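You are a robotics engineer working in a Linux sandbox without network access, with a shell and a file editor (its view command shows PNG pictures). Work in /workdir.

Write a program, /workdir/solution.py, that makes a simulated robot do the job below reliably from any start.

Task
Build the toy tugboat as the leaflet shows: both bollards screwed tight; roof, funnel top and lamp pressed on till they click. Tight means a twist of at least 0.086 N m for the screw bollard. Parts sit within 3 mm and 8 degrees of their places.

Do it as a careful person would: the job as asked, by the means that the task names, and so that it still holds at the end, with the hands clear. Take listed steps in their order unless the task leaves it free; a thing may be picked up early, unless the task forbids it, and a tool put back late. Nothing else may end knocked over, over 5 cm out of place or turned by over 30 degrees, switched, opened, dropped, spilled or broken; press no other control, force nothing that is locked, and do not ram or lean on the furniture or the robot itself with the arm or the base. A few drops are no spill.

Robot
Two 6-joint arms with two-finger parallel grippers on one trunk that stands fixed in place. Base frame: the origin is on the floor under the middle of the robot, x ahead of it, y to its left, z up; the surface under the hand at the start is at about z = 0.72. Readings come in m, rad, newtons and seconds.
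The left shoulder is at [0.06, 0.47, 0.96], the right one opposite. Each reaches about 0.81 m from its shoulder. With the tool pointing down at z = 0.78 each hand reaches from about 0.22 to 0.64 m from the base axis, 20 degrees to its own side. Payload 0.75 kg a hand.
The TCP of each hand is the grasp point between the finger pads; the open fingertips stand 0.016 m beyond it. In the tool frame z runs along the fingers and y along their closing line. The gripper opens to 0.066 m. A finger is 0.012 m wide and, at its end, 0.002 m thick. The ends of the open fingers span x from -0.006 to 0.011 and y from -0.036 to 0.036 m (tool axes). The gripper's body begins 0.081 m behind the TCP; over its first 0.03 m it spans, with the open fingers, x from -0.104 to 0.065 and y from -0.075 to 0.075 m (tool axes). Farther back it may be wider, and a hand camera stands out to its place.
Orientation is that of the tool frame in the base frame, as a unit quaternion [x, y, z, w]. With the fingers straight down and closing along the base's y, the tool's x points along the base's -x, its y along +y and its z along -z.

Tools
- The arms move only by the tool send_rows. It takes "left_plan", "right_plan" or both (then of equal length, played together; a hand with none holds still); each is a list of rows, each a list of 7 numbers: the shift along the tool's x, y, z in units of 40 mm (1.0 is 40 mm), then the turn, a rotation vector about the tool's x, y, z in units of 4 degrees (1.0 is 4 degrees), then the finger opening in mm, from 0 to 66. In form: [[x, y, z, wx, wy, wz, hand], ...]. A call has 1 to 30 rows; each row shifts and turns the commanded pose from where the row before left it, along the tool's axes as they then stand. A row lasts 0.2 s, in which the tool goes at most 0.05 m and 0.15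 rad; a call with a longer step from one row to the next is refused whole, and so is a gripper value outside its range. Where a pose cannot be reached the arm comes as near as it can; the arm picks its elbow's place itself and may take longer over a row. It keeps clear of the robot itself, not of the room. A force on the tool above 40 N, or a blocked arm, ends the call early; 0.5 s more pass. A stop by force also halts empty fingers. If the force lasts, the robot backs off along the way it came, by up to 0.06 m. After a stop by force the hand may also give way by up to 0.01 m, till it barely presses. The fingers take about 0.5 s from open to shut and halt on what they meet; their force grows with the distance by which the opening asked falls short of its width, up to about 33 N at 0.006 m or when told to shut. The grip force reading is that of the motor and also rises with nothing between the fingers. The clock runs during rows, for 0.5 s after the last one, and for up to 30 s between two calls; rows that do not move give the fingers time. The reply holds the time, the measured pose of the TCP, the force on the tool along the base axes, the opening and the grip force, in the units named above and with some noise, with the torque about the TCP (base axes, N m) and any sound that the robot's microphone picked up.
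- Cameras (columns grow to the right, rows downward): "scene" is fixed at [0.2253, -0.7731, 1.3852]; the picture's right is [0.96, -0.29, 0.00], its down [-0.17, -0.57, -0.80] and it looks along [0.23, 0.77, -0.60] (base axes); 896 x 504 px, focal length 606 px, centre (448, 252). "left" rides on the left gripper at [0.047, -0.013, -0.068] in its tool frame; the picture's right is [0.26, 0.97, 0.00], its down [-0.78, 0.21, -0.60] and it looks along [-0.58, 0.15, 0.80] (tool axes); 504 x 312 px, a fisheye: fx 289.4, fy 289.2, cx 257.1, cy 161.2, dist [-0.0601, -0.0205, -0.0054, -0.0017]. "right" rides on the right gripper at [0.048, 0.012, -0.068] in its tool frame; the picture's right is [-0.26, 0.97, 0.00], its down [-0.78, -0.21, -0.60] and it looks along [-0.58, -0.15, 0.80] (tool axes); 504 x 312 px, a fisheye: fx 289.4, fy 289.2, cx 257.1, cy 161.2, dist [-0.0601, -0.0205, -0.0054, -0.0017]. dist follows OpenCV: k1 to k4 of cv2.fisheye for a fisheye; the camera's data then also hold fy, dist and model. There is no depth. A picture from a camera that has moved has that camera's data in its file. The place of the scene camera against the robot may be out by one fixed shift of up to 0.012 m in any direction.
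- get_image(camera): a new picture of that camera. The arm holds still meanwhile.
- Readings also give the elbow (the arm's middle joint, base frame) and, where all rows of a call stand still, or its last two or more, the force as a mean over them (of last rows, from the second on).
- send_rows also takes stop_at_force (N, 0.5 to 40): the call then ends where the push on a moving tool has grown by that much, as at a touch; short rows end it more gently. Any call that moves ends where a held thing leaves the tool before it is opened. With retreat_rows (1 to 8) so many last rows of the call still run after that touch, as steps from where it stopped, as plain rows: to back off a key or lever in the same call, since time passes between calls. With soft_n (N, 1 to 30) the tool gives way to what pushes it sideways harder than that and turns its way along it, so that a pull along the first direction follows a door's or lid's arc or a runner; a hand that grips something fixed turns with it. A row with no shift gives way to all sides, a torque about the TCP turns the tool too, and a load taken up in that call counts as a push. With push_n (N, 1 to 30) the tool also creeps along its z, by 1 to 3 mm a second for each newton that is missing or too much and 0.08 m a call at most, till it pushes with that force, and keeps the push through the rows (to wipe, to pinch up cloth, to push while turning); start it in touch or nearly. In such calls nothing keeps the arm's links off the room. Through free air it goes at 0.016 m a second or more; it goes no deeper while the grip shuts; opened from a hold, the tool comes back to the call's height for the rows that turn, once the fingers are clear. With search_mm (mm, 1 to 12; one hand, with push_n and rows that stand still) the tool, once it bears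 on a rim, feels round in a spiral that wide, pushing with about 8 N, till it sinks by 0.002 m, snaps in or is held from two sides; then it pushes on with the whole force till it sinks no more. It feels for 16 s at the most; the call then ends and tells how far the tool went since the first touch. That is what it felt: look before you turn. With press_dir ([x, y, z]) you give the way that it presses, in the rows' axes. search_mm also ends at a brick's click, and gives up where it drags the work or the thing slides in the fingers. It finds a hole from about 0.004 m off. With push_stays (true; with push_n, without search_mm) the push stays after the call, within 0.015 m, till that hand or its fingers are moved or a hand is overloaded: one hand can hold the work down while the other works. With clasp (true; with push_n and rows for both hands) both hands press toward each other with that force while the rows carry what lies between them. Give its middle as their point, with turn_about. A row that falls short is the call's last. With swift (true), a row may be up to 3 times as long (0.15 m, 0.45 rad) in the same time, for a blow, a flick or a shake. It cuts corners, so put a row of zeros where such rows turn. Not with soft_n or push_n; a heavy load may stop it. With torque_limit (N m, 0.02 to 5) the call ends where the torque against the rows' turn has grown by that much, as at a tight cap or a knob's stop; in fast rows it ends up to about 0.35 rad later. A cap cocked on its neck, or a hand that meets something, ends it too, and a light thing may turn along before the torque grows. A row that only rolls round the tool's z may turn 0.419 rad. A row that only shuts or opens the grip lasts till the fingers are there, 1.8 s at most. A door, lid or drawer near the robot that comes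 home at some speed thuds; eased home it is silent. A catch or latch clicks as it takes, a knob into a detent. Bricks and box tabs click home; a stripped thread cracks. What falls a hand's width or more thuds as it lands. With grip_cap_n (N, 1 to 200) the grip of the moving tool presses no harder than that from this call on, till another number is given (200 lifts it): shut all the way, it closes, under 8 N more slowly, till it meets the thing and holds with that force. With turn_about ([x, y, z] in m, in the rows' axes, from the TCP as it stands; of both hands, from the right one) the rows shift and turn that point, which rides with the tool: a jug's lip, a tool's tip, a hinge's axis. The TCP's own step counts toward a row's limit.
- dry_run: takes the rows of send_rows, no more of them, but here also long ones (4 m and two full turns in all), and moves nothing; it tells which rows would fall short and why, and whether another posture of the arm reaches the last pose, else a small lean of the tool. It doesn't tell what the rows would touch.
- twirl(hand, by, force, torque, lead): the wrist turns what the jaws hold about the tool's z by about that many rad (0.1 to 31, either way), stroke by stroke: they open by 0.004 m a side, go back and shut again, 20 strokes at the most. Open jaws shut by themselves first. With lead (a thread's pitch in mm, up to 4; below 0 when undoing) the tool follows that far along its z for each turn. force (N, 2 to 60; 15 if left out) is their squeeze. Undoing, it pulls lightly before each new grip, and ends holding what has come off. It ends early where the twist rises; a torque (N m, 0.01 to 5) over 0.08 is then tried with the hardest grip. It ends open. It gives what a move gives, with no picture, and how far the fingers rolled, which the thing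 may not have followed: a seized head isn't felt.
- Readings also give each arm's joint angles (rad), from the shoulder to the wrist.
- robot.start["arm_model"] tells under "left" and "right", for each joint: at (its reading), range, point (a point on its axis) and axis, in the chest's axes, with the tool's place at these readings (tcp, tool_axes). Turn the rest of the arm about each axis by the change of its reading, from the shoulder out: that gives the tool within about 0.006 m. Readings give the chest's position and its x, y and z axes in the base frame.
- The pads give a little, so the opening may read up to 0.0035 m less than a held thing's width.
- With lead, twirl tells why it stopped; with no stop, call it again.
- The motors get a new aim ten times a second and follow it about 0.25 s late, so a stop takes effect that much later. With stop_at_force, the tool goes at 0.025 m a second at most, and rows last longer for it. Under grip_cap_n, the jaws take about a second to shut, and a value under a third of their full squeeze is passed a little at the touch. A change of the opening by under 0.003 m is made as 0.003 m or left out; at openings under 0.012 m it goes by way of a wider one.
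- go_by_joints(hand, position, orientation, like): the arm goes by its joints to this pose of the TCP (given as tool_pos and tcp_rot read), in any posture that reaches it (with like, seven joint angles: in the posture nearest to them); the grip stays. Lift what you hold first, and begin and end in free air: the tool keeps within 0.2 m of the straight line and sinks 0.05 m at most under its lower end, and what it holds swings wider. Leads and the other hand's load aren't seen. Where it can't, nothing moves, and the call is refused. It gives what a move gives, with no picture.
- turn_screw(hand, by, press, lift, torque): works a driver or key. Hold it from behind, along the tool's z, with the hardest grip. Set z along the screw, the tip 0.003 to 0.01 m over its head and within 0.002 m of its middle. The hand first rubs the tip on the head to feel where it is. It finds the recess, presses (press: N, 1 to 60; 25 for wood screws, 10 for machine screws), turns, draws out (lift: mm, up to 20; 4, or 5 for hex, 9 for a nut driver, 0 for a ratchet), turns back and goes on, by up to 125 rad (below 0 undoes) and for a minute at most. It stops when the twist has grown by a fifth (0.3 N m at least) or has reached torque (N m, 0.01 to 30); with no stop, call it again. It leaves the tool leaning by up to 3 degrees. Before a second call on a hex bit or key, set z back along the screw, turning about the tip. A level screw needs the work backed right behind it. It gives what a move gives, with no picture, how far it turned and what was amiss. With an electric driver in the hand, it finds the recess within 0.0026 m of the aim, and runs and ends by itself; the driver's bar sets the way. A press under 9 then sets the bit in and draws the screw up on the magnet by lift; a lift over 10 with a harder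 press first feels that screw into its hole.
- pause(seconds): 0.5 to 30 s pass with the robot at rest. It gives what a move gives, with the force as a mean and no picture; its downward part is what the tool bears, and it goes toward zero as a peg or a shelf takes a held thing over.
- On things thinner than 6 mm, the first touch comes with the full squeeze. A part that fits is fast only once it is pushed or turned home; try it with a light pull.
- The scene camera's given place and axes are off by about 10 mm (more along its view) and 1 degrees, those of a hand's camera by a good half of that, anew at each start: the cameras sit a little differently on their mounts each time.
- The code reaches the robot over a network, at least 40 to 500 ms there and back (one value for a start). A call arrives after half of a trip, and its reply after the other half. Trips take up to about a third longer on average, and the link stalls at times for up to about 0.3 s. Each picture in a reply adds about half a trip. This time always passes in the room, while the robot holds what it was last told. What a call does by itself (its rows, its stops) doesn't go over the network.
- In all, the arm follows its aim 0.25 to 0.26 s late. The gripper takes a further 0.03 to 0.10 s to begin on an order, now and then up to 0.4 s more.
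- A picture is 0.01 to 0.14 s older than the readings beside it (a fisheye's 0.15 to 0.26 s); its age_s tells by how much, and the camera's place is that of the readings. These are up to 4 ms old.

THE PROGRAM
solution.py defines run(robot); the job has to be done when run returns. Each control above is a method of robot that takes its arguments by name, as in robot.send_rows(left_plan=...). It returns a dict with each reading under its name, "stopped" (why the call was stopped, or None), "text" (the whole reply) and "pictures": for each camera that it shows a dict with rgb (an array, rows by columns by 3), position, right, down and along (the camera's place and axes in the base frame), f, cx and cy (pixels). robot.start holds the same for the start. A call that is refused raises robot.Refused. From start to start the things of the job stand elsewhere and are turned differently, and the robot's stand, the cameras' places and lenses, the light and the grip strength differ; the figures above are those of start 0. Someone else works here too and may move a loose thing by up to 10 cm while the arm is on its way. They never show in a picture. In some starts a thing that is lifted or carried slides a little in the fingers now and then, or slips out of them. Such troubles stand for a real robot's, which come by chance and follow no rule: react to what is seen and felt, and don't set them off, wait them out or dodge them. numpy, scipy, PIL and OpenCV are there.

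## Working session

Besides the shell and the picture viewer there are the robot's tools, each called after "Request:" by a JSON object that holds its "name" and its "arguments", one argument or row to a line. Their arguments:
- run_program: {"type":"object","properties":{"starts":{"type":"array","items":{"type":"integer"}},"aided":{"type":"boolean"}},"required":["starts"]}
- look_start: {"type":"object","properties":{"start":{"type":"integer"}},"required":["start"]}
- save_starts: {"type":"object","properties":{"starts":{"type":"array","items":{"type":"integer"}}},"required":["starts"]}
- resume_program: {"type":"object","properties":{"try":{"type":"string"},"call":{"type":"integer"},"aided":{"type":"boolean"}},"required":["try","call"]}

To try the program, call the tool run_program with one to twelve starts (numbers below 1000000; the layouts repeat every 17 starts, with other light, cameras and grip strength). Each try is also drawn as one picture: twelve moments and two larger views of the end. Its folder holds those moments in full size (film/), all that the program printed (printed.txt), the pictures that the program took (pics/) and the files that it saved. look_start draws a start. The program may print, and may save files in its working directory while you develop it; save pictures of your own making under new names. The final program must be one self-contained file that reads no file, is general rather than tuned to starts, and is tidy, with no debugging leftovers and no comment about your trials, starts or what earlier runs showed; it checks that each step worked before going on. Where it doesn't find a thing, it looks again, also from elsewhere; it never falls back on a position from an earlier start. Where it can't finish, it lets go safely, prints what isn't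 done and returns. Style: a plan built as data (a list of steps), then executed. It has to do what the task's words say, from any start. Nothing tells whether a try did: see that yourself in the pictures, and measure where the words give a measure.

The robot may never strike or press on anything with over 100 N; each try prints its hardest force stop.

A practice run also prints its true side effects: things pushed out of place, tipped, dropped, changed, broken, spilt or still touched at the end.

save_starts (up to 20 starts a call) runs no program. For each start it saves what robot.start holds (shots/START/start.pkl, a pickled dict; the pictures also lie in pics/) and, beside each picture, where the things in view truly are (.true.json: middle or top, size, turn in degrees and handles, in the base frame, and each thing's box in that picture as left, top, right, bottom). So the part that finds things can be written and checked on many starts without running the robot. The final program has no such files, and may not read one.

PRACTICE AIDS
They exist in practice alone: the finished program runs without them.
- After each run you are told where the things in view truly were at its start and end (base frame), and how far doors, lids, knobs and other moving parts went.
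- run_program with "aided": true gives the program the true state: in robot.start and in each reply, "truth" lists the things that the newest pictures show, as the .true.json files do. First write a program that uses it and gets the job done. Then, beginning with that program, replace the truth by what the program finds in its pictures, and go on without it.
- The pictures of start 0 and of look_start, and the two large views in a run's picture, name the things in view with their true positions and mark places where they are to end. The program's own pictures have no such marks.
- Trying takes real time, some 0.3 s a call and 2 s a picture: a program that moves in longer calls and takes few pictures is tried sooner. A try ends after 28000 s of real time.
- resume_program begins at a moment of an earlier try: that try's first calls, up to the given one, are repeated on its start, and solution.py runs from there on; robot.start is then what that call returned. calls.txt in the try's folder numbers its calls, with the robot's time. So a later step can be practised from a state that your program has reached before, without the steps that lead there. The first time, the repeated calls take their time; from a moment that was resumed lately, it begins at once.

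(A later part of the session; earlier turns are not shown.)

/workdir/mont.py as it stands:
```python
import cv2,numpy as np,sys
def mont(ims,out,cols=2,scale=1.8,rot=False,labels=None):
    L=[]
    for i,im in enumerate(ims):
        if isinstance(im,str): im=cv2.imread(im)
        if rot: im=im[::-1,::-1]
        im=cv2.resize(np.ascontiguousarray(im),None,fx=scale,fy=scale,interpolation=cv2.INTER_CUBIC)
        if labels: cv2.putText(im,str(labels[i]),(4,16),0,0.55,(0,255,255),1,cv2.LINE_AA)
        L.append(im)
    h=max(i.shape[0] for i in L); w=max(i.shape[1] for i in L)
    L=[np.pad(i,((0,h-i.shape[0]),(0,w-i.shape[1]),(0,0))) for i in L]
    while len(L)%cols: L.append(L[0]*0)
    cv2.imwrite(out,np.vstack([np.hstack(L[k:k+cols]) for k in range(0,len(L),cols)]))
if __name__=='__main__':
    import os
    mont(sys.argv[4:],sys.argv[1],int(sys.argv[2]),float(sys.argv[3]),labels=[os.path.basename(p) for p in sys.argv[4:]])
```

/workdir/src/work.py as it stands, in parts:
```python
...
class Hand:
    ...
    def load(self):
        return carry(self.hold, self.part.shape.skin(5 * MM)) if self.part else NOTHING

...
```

View /workdir/v/b.png

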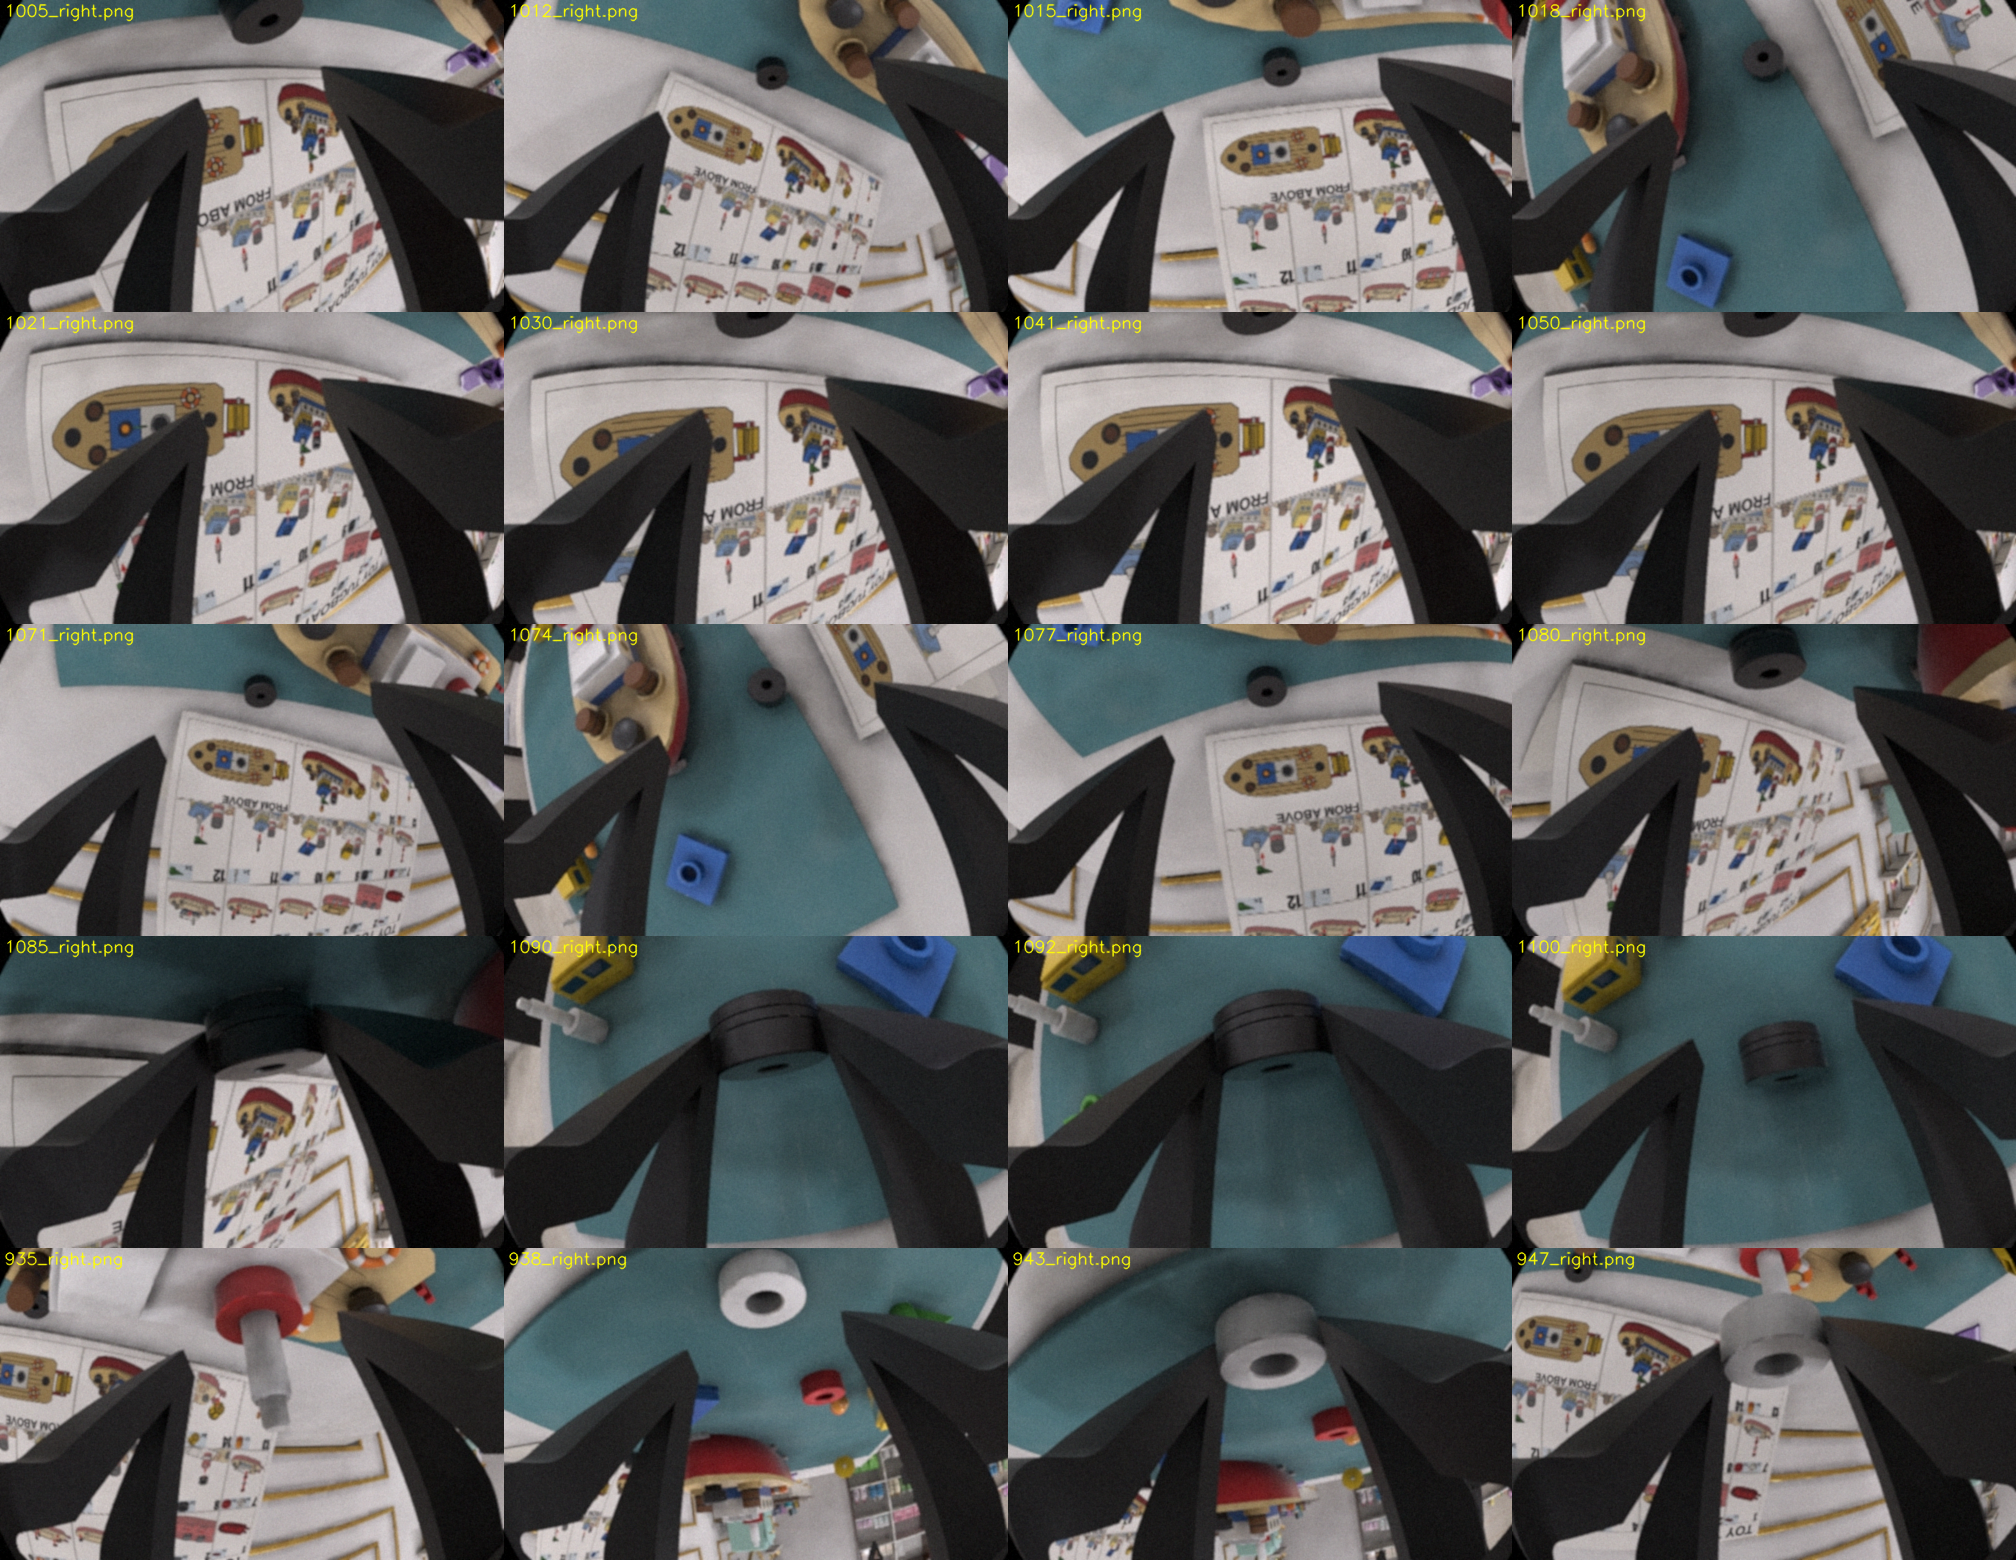

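```bash
cd /workdir; P=runs/044_start116/pics; ls $P | grep png | sort -n | tail -75 | tr '\n' ' '; python3 mont.py v/a.png 4 1.0 $(ls $P | grep png | sort -n | tail -16 | sed "s#^#$P/#"); python3 - <<'E'
import pickle
s=pickle.load(open('/workdir/shots/0/start.pkl','rb')) if __import__('os').path.exists('/workdir/shots/0/start.pkl') else None
if s:
    for j in s['arm_model']['right']['joints'] if 'joints' in s['arm_model']['right'] else []: print(j['range'])
    print(s['arm_model']['right'].keys())
E
```

```text
958_right.png 964_right.png 968_right.png 970_right.png 979_right.png 986_right.png 989_right.png 994_right.png 998_right.png 1000_right.png 1008_right.png 1020_right.png 1024_right.png 1031_right.png 1035_right.png 1037_right.png 1047_right.png 1050_right.png 1055_right.png 1060_right.png 1062_right.png 1075_right.png 1078_right.png 1086_right.png 1090_right.png 1092_right.png 1103_right.png 1106_right.png 1112_right.png 1118_right.png 1120_right.png 1128_right.png 1141_right.png 1144_right.png 1149_right.png 1154_right.png 1156_right.png 1164_right.png 1175_right.png 1187_right.png 1198_right.png 1210_right.png 1222_right.png 1230_right.png 1244_right.png 1261_right.png 1266_right.png 1268_right.png 1275_right.png 1277_right.png 1283_right.png 1290_right.png 1293_right.png 1296_right.png 1301_right.png 1307_right.png 1311_right.png 1313_right.png 1321_right.png 1325_right.png 1330_right.png 1334_right.png 1336_right.png 1347_right.png 1362_right.png 1367_right.png 1373_left.png 1377_left.png 1381_left.png 1383_left.png 1396_left.png 1401_right.png 1404_right.png 1409_left.png 1412_left.png dict_keys(['at', 'range', 'point', 'axis', 'slides', 'tcp', 'tool_axes'])
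```

View /workdir/v/a.png

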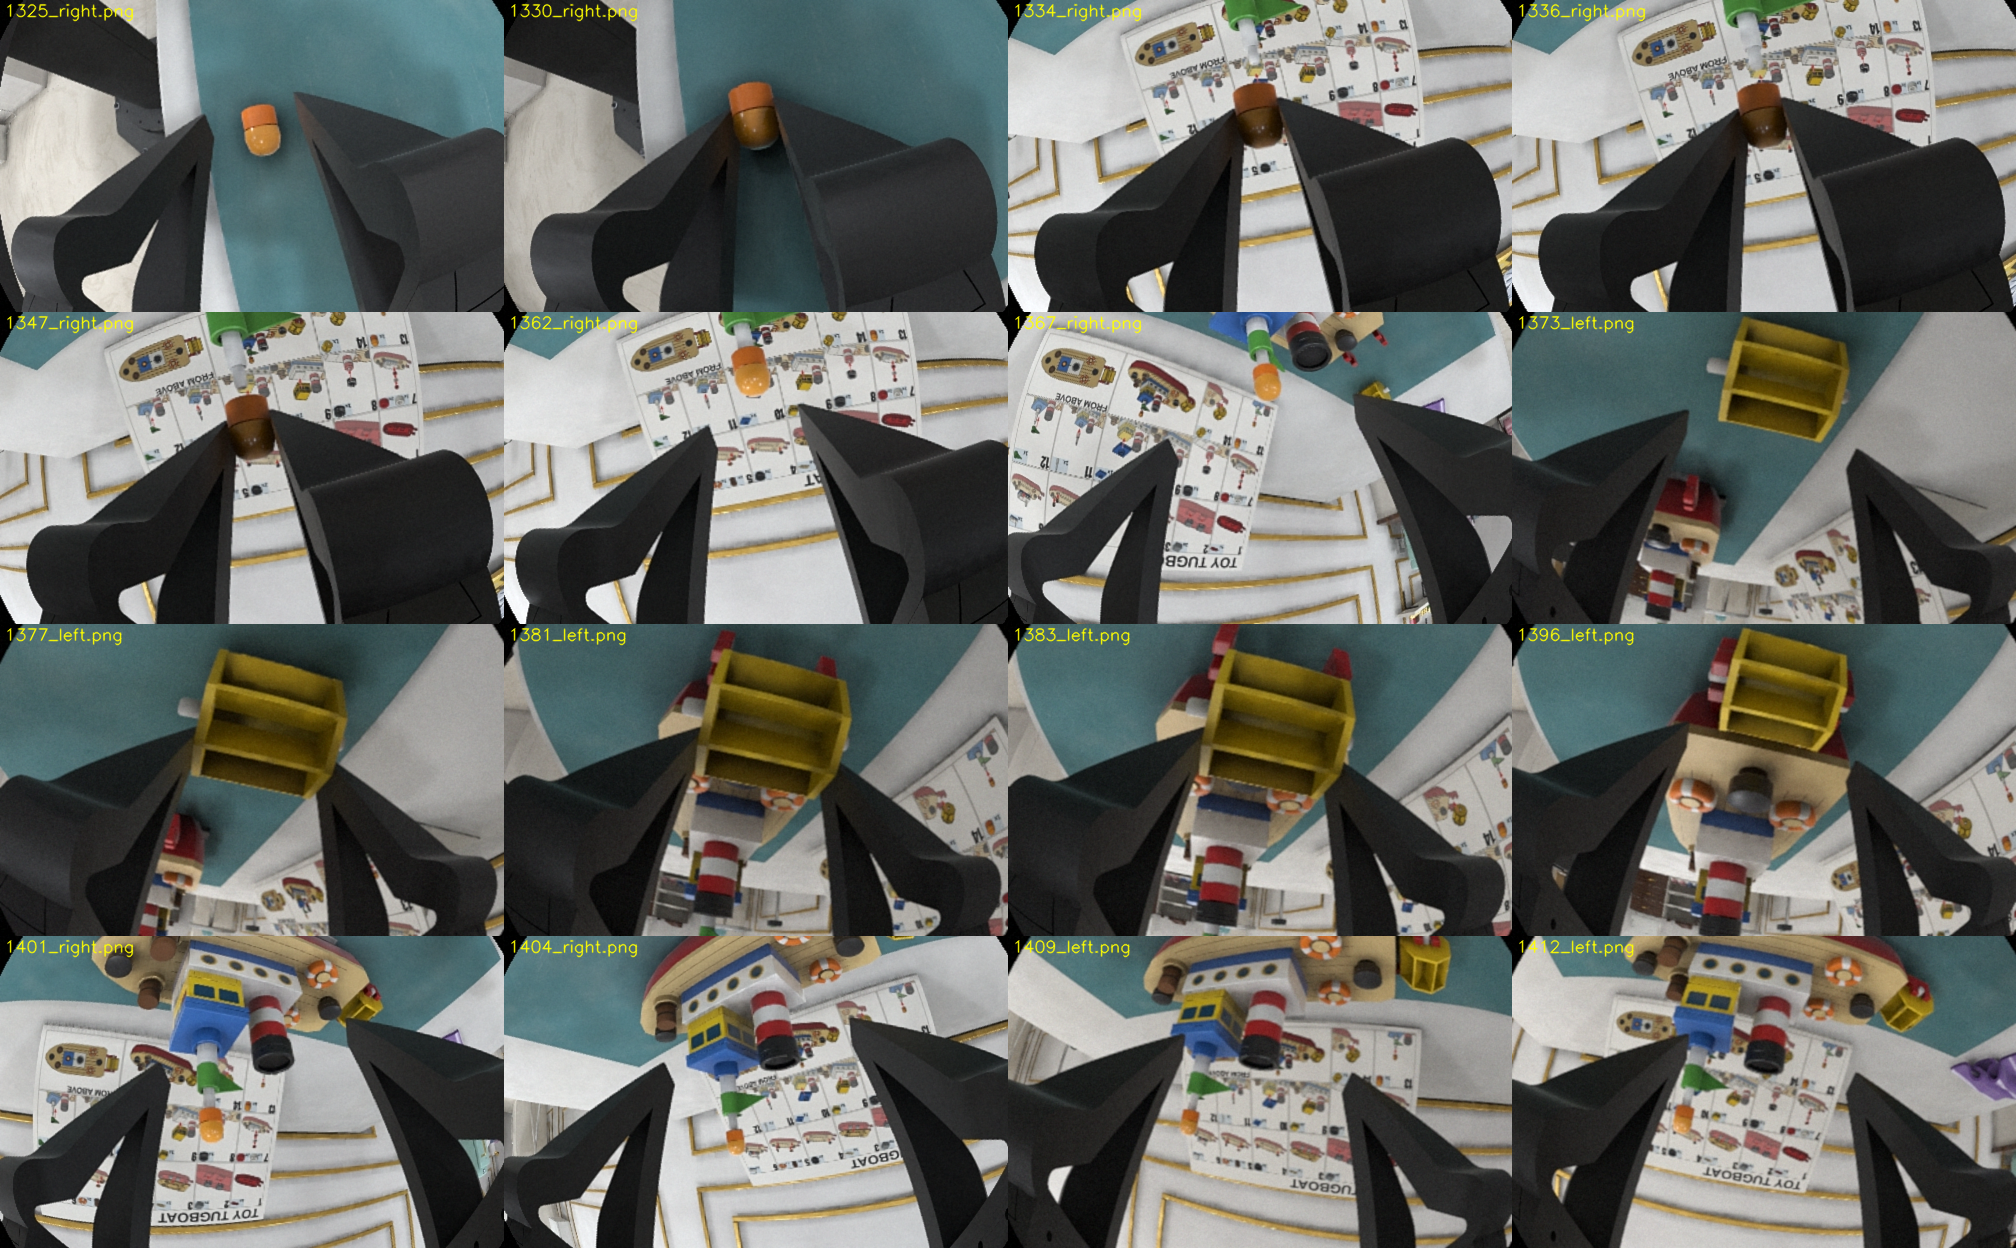

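```bash
cd /workdir; ls; wc -l src/*.py solution.py; cat build.py
```

```text
build.py
dev
final_035.py
final_044.py
m.sh
mont.py
pics
runs
shots
solution.py
src
src_bak_027
src_bak_028
src_bak_029
src_bak_031
src_bak_032
src_bak_033
src_bak_034
src_bak_035
src_bak_041
src_bak_043
start0
v
   309 src/arm.py
   289 src/bench.py
   258 src/geo.py
   185 src/job.py
   214 src/parts.py
   280 src/plan.py
   367 src/scene.py
   162 src/space.py
    37 src/steps.py
   183 src/vis.py
   475 src/work.py
  2731 solution.py
  5490 total
"""concatenate the sources into one tidy file"""
import re,sys
ORDER='geo vis arm parts space scene bench plan steps work job'.split()
out=[open('/workdir/src/head.txt').read().rstrip('\n')+'\n']
for name in ORDER:
    lines=[l for l in open(f'/workdir/src/{name}.py').read().split('\n') if '#DEV' not in l and not re.match(r'from \w+ import \*',l)]
    out.append('\n'.join(lines).strip('\n')+'\n')
text=out[0]+out[1]+''.join('\n\n'+t for t in out[2:])
text=re.sub(r'\n{4,}','\n\n\n',text)
open(sys.argv[1] if len(sys.argv)>1 else '/workdir/solution.py','w').write(text)
```

```bash
cd /workdir; cat src/arm.py
```

```text
from vis import *
# ---------------------------------------------------------------- the arms

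SHOULDERS = {"left": (0.06, 0.47, 0.96), "right": (0.06, -0.47, 0.96)}
MOUNTS = {"left": (0.0475, -0.0126, -0.0674, -0.5443, -0.4190, 1.2634),
          "right": (0.0475, 0.0126, -0.0672, -0.4489, -0.5820, 1.7590)}
UPPER_ARM, FOREARM, HAND = np.array([0.06, 0.0, 0.3]), 0.3, 0.1998
TOOL_AXES = np.array([[0.0, 0, 1], [0, 1, 0], [-1, 0, 0]])
JOINT_LOW = np.array([-2.9, -1.5, 0.36, -2.4, 0.26, -2.95])
JOINT_HIGH = np.array([2.9, 1.235, 2.75, 2.4, 2.1, 2.95])
AIM_HIGH = np.array([3.0, 1.212, 3.0, 3.0, 2.18, 3.03])
COMPLIANCE = 1 / np.array([260.0, 380, 330, 110, 55, 15])
GOING_ON, TURNING_BACK = np.array([0.3, 0.06, 0.1]), np.array([6.0, 9, 9])
JIGGLE = np.outer([1, -0.8, 0.55, -0.35, 0], [0, 0, 0, 0.016, 0.016, 0.024])
SWELLING = np.array([0.45, 0.6, 0.7, 0.8, 0.9, 1, 1, 1, 1, 0.85, 0.65, 0.45, 0.25, 0])
WIDE_OPEN = 66 * MM
ROW_UNITS = np.repeat([40 * MM, np.radians(4)], 3)


def linkage(joints):
    """Axes and pivots of the six joints and the tool's pose, all seen from the shoulder."""
    waist = rot_z(joints[0])
    upper = waist @ rot_y(joints[1])
    fore = upper @ rot_y(joints[2] - np.pi / 2)
    cuff = fore @ rot_x(joints[3]) @ rot_y(joints[4])
    elbow = upper @ UPPER_ARM
    wrist = elbow + fore[:, 0] * FOREARM
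    axes = np.array([UP, waist[:, 1], waist[:, 1], fore[:, 0], cuff[:, 1], cuff[:, 0]])
    pivots = np.array([np.zeros(3), np.zeros(3), elbow, wrist, wrist, wrist])
    return axes, pivots, frame(wrist + cuff[:, 0] * HAND, cuff @ rot_x(joints[5]) @ TOOL_AXES)


def jacobian(joints, point=(0, 0, 0)):
    """Shift of a point of the tool and turn of the tool for each joint, in the shoulder's axes."""
    axes, pivots, tool = linkage(joints)
    return np.hstack([cross(axes, carry(tool, point) - pivots), axes]).T


def joints_for(tool):
    """Joint angles for one or many tool poses seen from the shoulder; nan where the arm is too short."""
    x, y, z = tool[..., :3, 0], tool[..., :3, 1], tool[..., :3, 2]
    wrist = tool[..., :3, 3] - z * HAND
    waist, out, up = np.arctan2(wrist[..., 1], wrist[..., 0]), np.hypot(wrist[..., 0], wrist[..., 1]), wrist[..., 2]
    upper, span = np.linalg.norm(UPPER_ARM), np.hypot(out, up)
    cosine = (upper ** 2 + span ** 2 - FOREARM ** 2) / (2 * upper * span)
    rise = np.arctan2(out, up) - np.arccos(np.where(np.abs(cosine) <= 1, cosine, np.nan))
    shoulder = rise - np.arctan2(UPPER_ARM[0], UPPER_ARM[2])
    dip = np.arctan2(out - upper * np.sin(rise), up - upper * np.cos(rise))
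    ahead = np.stack([np.cos(waist) * np.sin(dip), np.sin(waist) * np.sin(dip), np.cos(dip)], -1)
    aside = np.stack([-np.sin(waist), np.cos(waist), 0 * waist], -1)
    roll = np.arctan2((aside * z).sum(-1), -(cross(ahead, aside) * z).sum(-1))
    bend = np.arccos(np.clip((ahead * z).sum(-1), -1, 1))
    twist = np.arctan2((ahead * y).sum(-1), -(ahead * x).sum(-1))
    return np.stack([waist, shoulder, dip - shoulder, roll, bend, twist], -1)


def tool_turn(yaw, tilt):
    """The tool pointing down and tilted toward the heading `yaw`, with its camera behind."""
    return rot_z(yaw) @ rot_y(-tilt) @ np.diag([-1.0, 1, -1])


def eased(count):
    """Fractions of a move that starts and ends gently."""
    speed = np.minimum(np.minimum(np.arange(count) + 0.6, 0.5 * np.arange(count)[::-1] + 0.2), 1.6)
    return np.cumsum(speed) / speed.sum()


def note(*a): pass  #DEV


class Setback(Exception):
    """Something did not work, and the step has to be taken up anew."""


class Arm:
    """One arm with its calibration. It makes up for the lag that friction gives each joint."""

    def __init__(self, link, side):
        self.link, self.side, self.mirror = link, side, 1 if side == "right" else -1
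        self.shoulder = frame(SHOULDERS[side])
        self.nominal_mount = nudge(np.array(MOUNTS[side]))
        self.base, self.zero, self.mount, self.trim = self.shoulder.copy(), np.zeros(6), self.nominal_mount.copy(), np.eye(4)
        self.grip, self.board_colour = WIDE_OPEN, np.array(PAINTS["teal"], float)
        self.way, self.learnt, self.shakes, self.shunned, self.offsets = np.zeros(6), np.zeros((2, 6)), 0, [], []
        self.read(link.reply)
        self.aim = self.joints.copy()
        self.rest = self.joints_at(frame((0.33, -0.47 * self.mirror, 1.0), tool_turn(0, 0)))

    def read(self, reply):
        side, mirror = self.side, self.mirror
        self.angles = np.array(reply[f"{side}_joint angles"])[[0, 1, 3, 4, 5, 6]] * (mirror, 1, 1, mirror, 1, mirror)
        self.joints = self.fused(frame(reply[f"{side}_tool_pos"], Rotation.from_quat(reply[f"{side}_tcp_rot"]).as_matrix()))
        self.opening = reply[f"{side}_opening"]
        self.force = np.array(reply[f"{side}_force"])
        self.twist = np.array(reply[f"{side}_ft_torque"]) @ -linkage(self.joints)[2][:3, 2]

    def fused(self, reading):
        """The joint angles that agree best with both the coarse joint readings and a reading of the tool's pose."""
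        tool, read = linkage(self.angles)[2], inverse(self.shoulder) @ reading
        miss = np.concatenate([read[:3, 3] - tool[:3, 3], vector_of(read[:3, :3] @ tool[:3, :3].T)])
        weight = np.repeat([1 / 0.05, 1 / 1.2], 3)
        slope = jacobian(self.angles) * weight[:, None]
        return self.angles + np.linalg.solve(slope.T @ slope + np.eye(6) / 1.5 ** 2, slope.T @ (miss * weight))

    def photograph(self):
        """Take a picture, and read the joints anew from the camera's given place.

        That place goes with the nominal mount, except in so far as the pictures so far plainly tell otherwise."""
        picture = Picture(self.link.robot.get_image(camera=self.side)["pictures"][self.side])
        self.offsets.append(step_of(inverse(self.shoulder @ linkage(self.joints)[2] @ self.nominal_mount) @ picture.given))
        offset = np.median(self.offsets, 0)
        offset *= np.abs(offset) > np.repeat([MM, 0.004], 3) * (0.7 + 1.3 / np.sqrt(len(self.offsets)))
        self.joints = self.fused(picture.given @ inverse(self.nominal_mount @ nudge(offset)))
        return picture

    def pose_at(self, joints):
        return self.trim @ self.base @ linkage(joints + self.zero)[2]

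    @property
    def pose(self):
        return self.pose_at(self.joints)

    def joints_at(self, pose):
        return joints_for(inverse(self.trim @ self.base) @ pose) - self.zero

    def reaches(self, pose):
        joints = self.joints_at(pose)
        return ((joints > JOINT_LOW) & (joints < JOINT_HIGH)).all(-1)

    def bearing(self, point):
        return np.arctan2(*(point - self.base[:3, 3])[1::-1])

    def lag(self, joints, way):
        """How far each joint comes to rest from its aim after moving the given way."""
        pivots = linkage(joints)[1]
        outward = np.array([np.cos(joints[0]), np.sin(joints[0]), 0])
        load = max((7.4 * pivots[2] + 12.3 * pivots[3]) @ outward + 0.3, 2.0)
        rising = np.array([-4.8, 0.8 * load, 0.5, -3.0, -3.0, -6.0]) * 1e-3 + self.learnt[0]
        falling = np.array([4.8, 4.2 * load, 23.0, 3.5, 4.5, 6.0]) * 1e-3 + self.learnt[1]
        return (rising + falling) / 2 + way * (rising - falling) / 2

    def send(self, aims, **options):
        """Play a series of aims for the joints, one a row."""
        def step_between(first, second):
            return step_of(inverse(linkage(first)[2]) @ linkage(second)[2])

        stops = [self.aim]
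        for aim in np.minimum(aims, AIM_HIGH):
            step = step_between(stops[-1], aim)
            count = int(max(np.linalg.norm(step[:3]) / 0.046, np.linalg.norm(step[3:]) / 0.14)) + 1
            stops.extend(np.linspace(stops[-1], aim, count + 1)[1:])
        for start in range(0, len(stops) - 1, 30):
            some = stops[start:start + 31]
            rows = [[*(step_between(a, b) / ROW_UNITS).tolist(), self.grip / MM] for a, b in zip(some, some[1:])]
            reply = self.link.call("send_rows", **{f"{self.side}_plan": rows}, **options)
            self.aim = some[-1]
            trouble = reply["stopped"] or next((key for key in reply if "out of reach" in key), None)
            if trouble:
                self.aim, self.way = self.joints.copy(), np.zeros(6)
                raise Setback(f"the {self.side} arm was stopped: {trouble}")

    def follow(self, path, free=True, settle=0, **options):
        """Take the joints through a path, one point a row, and wait some rows. Only moves in free air teach the lag."""
        start, held, aim, aims = self.joints, self.joints.copy(), self.aim.copy(), []
        for k, joints in enumerate(path):
            ahead = path[min(k + 1, len(path) - 1)] - held
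            turning = (ahead * self.way <= 0) & (np.abs(ahead) > np.array([1, 2, 3, 1, 1, 2]) * 1e-3)
            self.way = np.where(turning, np.sign(ahead), self.way)
            moving = turning | ((joints - held) * self.way > 1e-5)
            held = np.where(moving, joints, held)
            aim = np.where(moving, joints - self.lag(joints, self.way), aim)
            aims.append(aim)
        self.send(aims + [aim] * settle, **options)
        if free:
            miss = np.clip(self.joints - self.aim - self.lag(self.joints, self.way), -0.01, 0.01)
            moved = np.abs(held - start) > 1e-3
            for row, way in enumerate((1, -1)):
                self.learnt[row] = np.clip(self.learnt[row] + 0.4 * miss * (moved & (self.way == way)), -0.015, 0.015)

    def rows_along(self, way, pace=1.0):
        """Rows of a move through a series of joint angles."""
        poses = [linkage(joints)[2] for joints in way]
        steps = np.array([step_of(inverse(a) @ b) for a, b in zip(poses, poses[1:])])
        gone = np.append(0, np.cumsum(np.max([np.linalg.norm(steps[:, :3], axis=1) / 0.038, np.linalg.norm(steps[:, 3:], axis=1) / 0.13,
                                              np.abs(np.diff(way, axis=0)).max(1) / 0.2], 0) + 1e-9))
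        marks = eased(int(gone[-1] / pace + 2.8)) * gone[-1]
        return np.column_stack([np.interp(marks, gone, angles) for angles in way.T])

    def path_to(self, start, goal, pace=1.0):
        """Rows of a move that is straight in the joints."""
        return self.rows_along(np.linspace(start, goal, 5), pace)

    def lines(self, *goals, pace=1.0):
        """Rows of straight moves of the tool from where it is through some poses."""
        poses = []
        for first, goal in zip((self.pose, *goals), goals):
            turn, shift = vector_of(first[:3, :3].T @ goal[:3, :3]), goal[:3, 3] - first[:3, 3]
            length = max(np.linalg.norm(shift) / 0.02, np.linalg.norm(turn) / 0.1)
            if length > 0.03 or not poses:
                poses += [frame(first[:3, 3] + shift * part, first[:3, :3] @ rot_of(turn * part)) for part in eased(int(length / pace + 2.6))]
        path = self.joints_at(np.array(poses))
        if not ((path > JOINT_LOW - 0.1) & (path < JOINT_HIGH + 0.06)).all():
            raise Setback(f"the {self.side} arm cannot follow its line")
        return path

    def offset(self, goal, marks):
        """How far some points of the tool are from where they are in `goal`: sideways at most, and upward on average."""
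        miss = carry(self.pose, marks) - carry(goal, marks)
        return np.hypot(miss[:, 0], miss[:, 1]).max(), miss[:, 2].mean()

    def steer(self, goal, marks, drop=0.0, circle=0.0):
        """A small, exact move that brings the marks over their places in `goal` and lowers them by `drop`.

        The big joints rather go on the way they last went, as far as their stops allow. The wrist does the rest, with a jiggle
        that beats its friction or, to feel for a hole, in circles of some radius."""
        axes, pose, joints = (self.trim @ self.base)[:3, :3], self.pose, self.joints + self.zero
        slopes = [np.kron(np.eye(2), axes) @ jacobian(joints, mark) for mark in marks]
        across, upward = 1 / np.sqrt(len(marks)), 0.4 if drop else 0.15
        slope = np.vstack([across * each[:2] for each in slopes] + [upward * np.mean(slopes, 0)[2], 0.012 * slopes[0][3:]])
        miss = np.concatenate([0.7 * across * (carry(goal, marks) - carry(pose, marks))[:, :2].ravel(), [-upward * drop],
                               0.012 * vector_of(goal[:3, :3] @ pose[:3, :3].T)])
        choices = []
        for big in np.ndindex(2, 2, 2):
            some = slope * (*big, 1, 1, 1)
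            step = np.linalg.solve(some.T @ some + 1e-5 * np.eye(6), some.T @ miss)
            toll = np.where((step * self.way)[:3] > 0, GOING_ON, TURNING_BACK) @ big
            toll += 20 * (np.mean(slopes, 0)[2] @ step > -drop / 2 and drop > 0)
            toll += 1000 * (step[1] > max(AIM_HIGH[1] + 0.01 - self.joints[1], 0))
            choices.append((np.linalg.norm(slope @ step - miss) ** 2 + toll * MM ** 2, step))
        step = min(choices, key=lambda choice: choice[0])[1]
        way = np.where(step == 0, self.way, np.sign(step)) * (1, 1, 1, 0, 0, 0)
        start = self.aim + self.lag(self.joints, self.way) - self.lag(self.joints, way)
        self.way, self.shakes = way, self.shakes + 1
        wobble = JIGGLE * (-1) ** self.shakes
        if circle:
            turn = np.arange(len(SWELLING)) * 0.42 * np.pi + self.shakes
            roll = np.sin(turn) / max(np.sin(joints[4]), 0.45)
            wobble = np.column_stack([np.zeros((len(turn), 3)), roll, np.cos(turn), 1.5 * np.cos(0.7 * turn) - roll * np.cos(joints[4])])
            wobble *= SWELLING[:, None] * circle / HAND
        self.send(start + step * np.minimum(np.arange(1, len(wobble) + 1) / 2, 1)[:, None] + wobble)

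    def sink(self, point, drop):
        """Lower a point of the tool by the shoulder alone, so that nothing sways; at the shoulder's height it goes straight down."""
        shoulder = np.arange(6) == 1
        way = np.where(shoulder, 1, self.way)
        aim = self.aim + self.lag(self.joints, self.way) - self.lag(self.joints, way) - shoulder * drop / jacobian(self.joints, point)[2, 1]
        self.way = way
        self.send([(self.aim + aim) / 2, aim, aim])

    def push(self, pose, point, force):
        """Push a point of the tool straight down with some force, keeping it over its place in `pose`."""
        joints = self.joints_at(shifted(pose, UP * self.offset(pose, point[None])[1]))
        torque = jacobian(joints + self.zero, point)[2] * -force
        self.way = np.sign(torque) * (np.abs(torque) > 0.03 * force)
        aim = joints + COMPLIANCE * torque - self.lag(joints, self.way)
        self.send([(self.aim + aim) / 2, aim, aim, aim])

    def turn(self, poses, **options):
        """Go through some poses; tells whether a limit on the twist stopped the hand on the way."""
        try:
            self.follow(self.joints_at(poses), free=False, **options)
        except Setback as stop:
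            note('      stop', str(stop))  #DEV
            if "torque" not in str(stop):
                raise
            return True
        return False

    def ease_off(self):
        """Stop pushing and stay in place, readier to sink than to rise."""
        self.way = -np.sign(jacobian(self.joints)[2]) * (0, 1, 1, 0, 0, 0)
        self.send([self.joints - self.lag(self.joints, self.way)] * 2)

    def set_grip(self, opening, rows=1, **options):
        opening = float(np.clip(opening, 0, WIDE_OPEN))
        if opening != self.grip or options:
            self.grip = opening
            self.send([self.aim] * rows, **options)

    def get_in_step(self):
        """Tell the arm its aim outright, so that the rows that follow start from a known pose."""
        aim = self.joints - self.lag(self.joints, np.zeros(6))
        pose = self.shoulder @ linkage(aim)[2]
        try:
            reply = self.link.call("go_by_joints", hand=self.side, position=pose[:3, 3].tolist(),
                                   orientation=Rotation.from_matrix(pose[:3, :3]).as_quat().tolist(),
                                   like=self.link.reply[f"{self.side}_joint angles"])
        except Setback as trouble:
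            note('!! sync refused', str(trouble))  #DEV
            return
        self.aim, self.way = self.joints.copy() if reply["stopped"] else aim, np.zeros(6)


class Link:
    """The line to the robot; every reply updates both arms, and the clicks that are heard are counted."""

    def __init__(self, robot):
        self.robot, self.reply, self.clicks = robot, robot.start, 0
        self.arms = [Arm(self, side) for side in ("right", "left")]

    def call(self, name, **arguments):
        try:
            self.reply = getattr(self.robot, name)(**arguments)
        except self.robot.Refused as refusal:
            raise Setback(f"the robot refused a move: {refusal}")
        self.clicks += any(sound in str(self.reply.get("heard")) for sound in ("snap", "click"))
        for arm in self.arms:
            arm.read(self.reply)
        return self.reply
```

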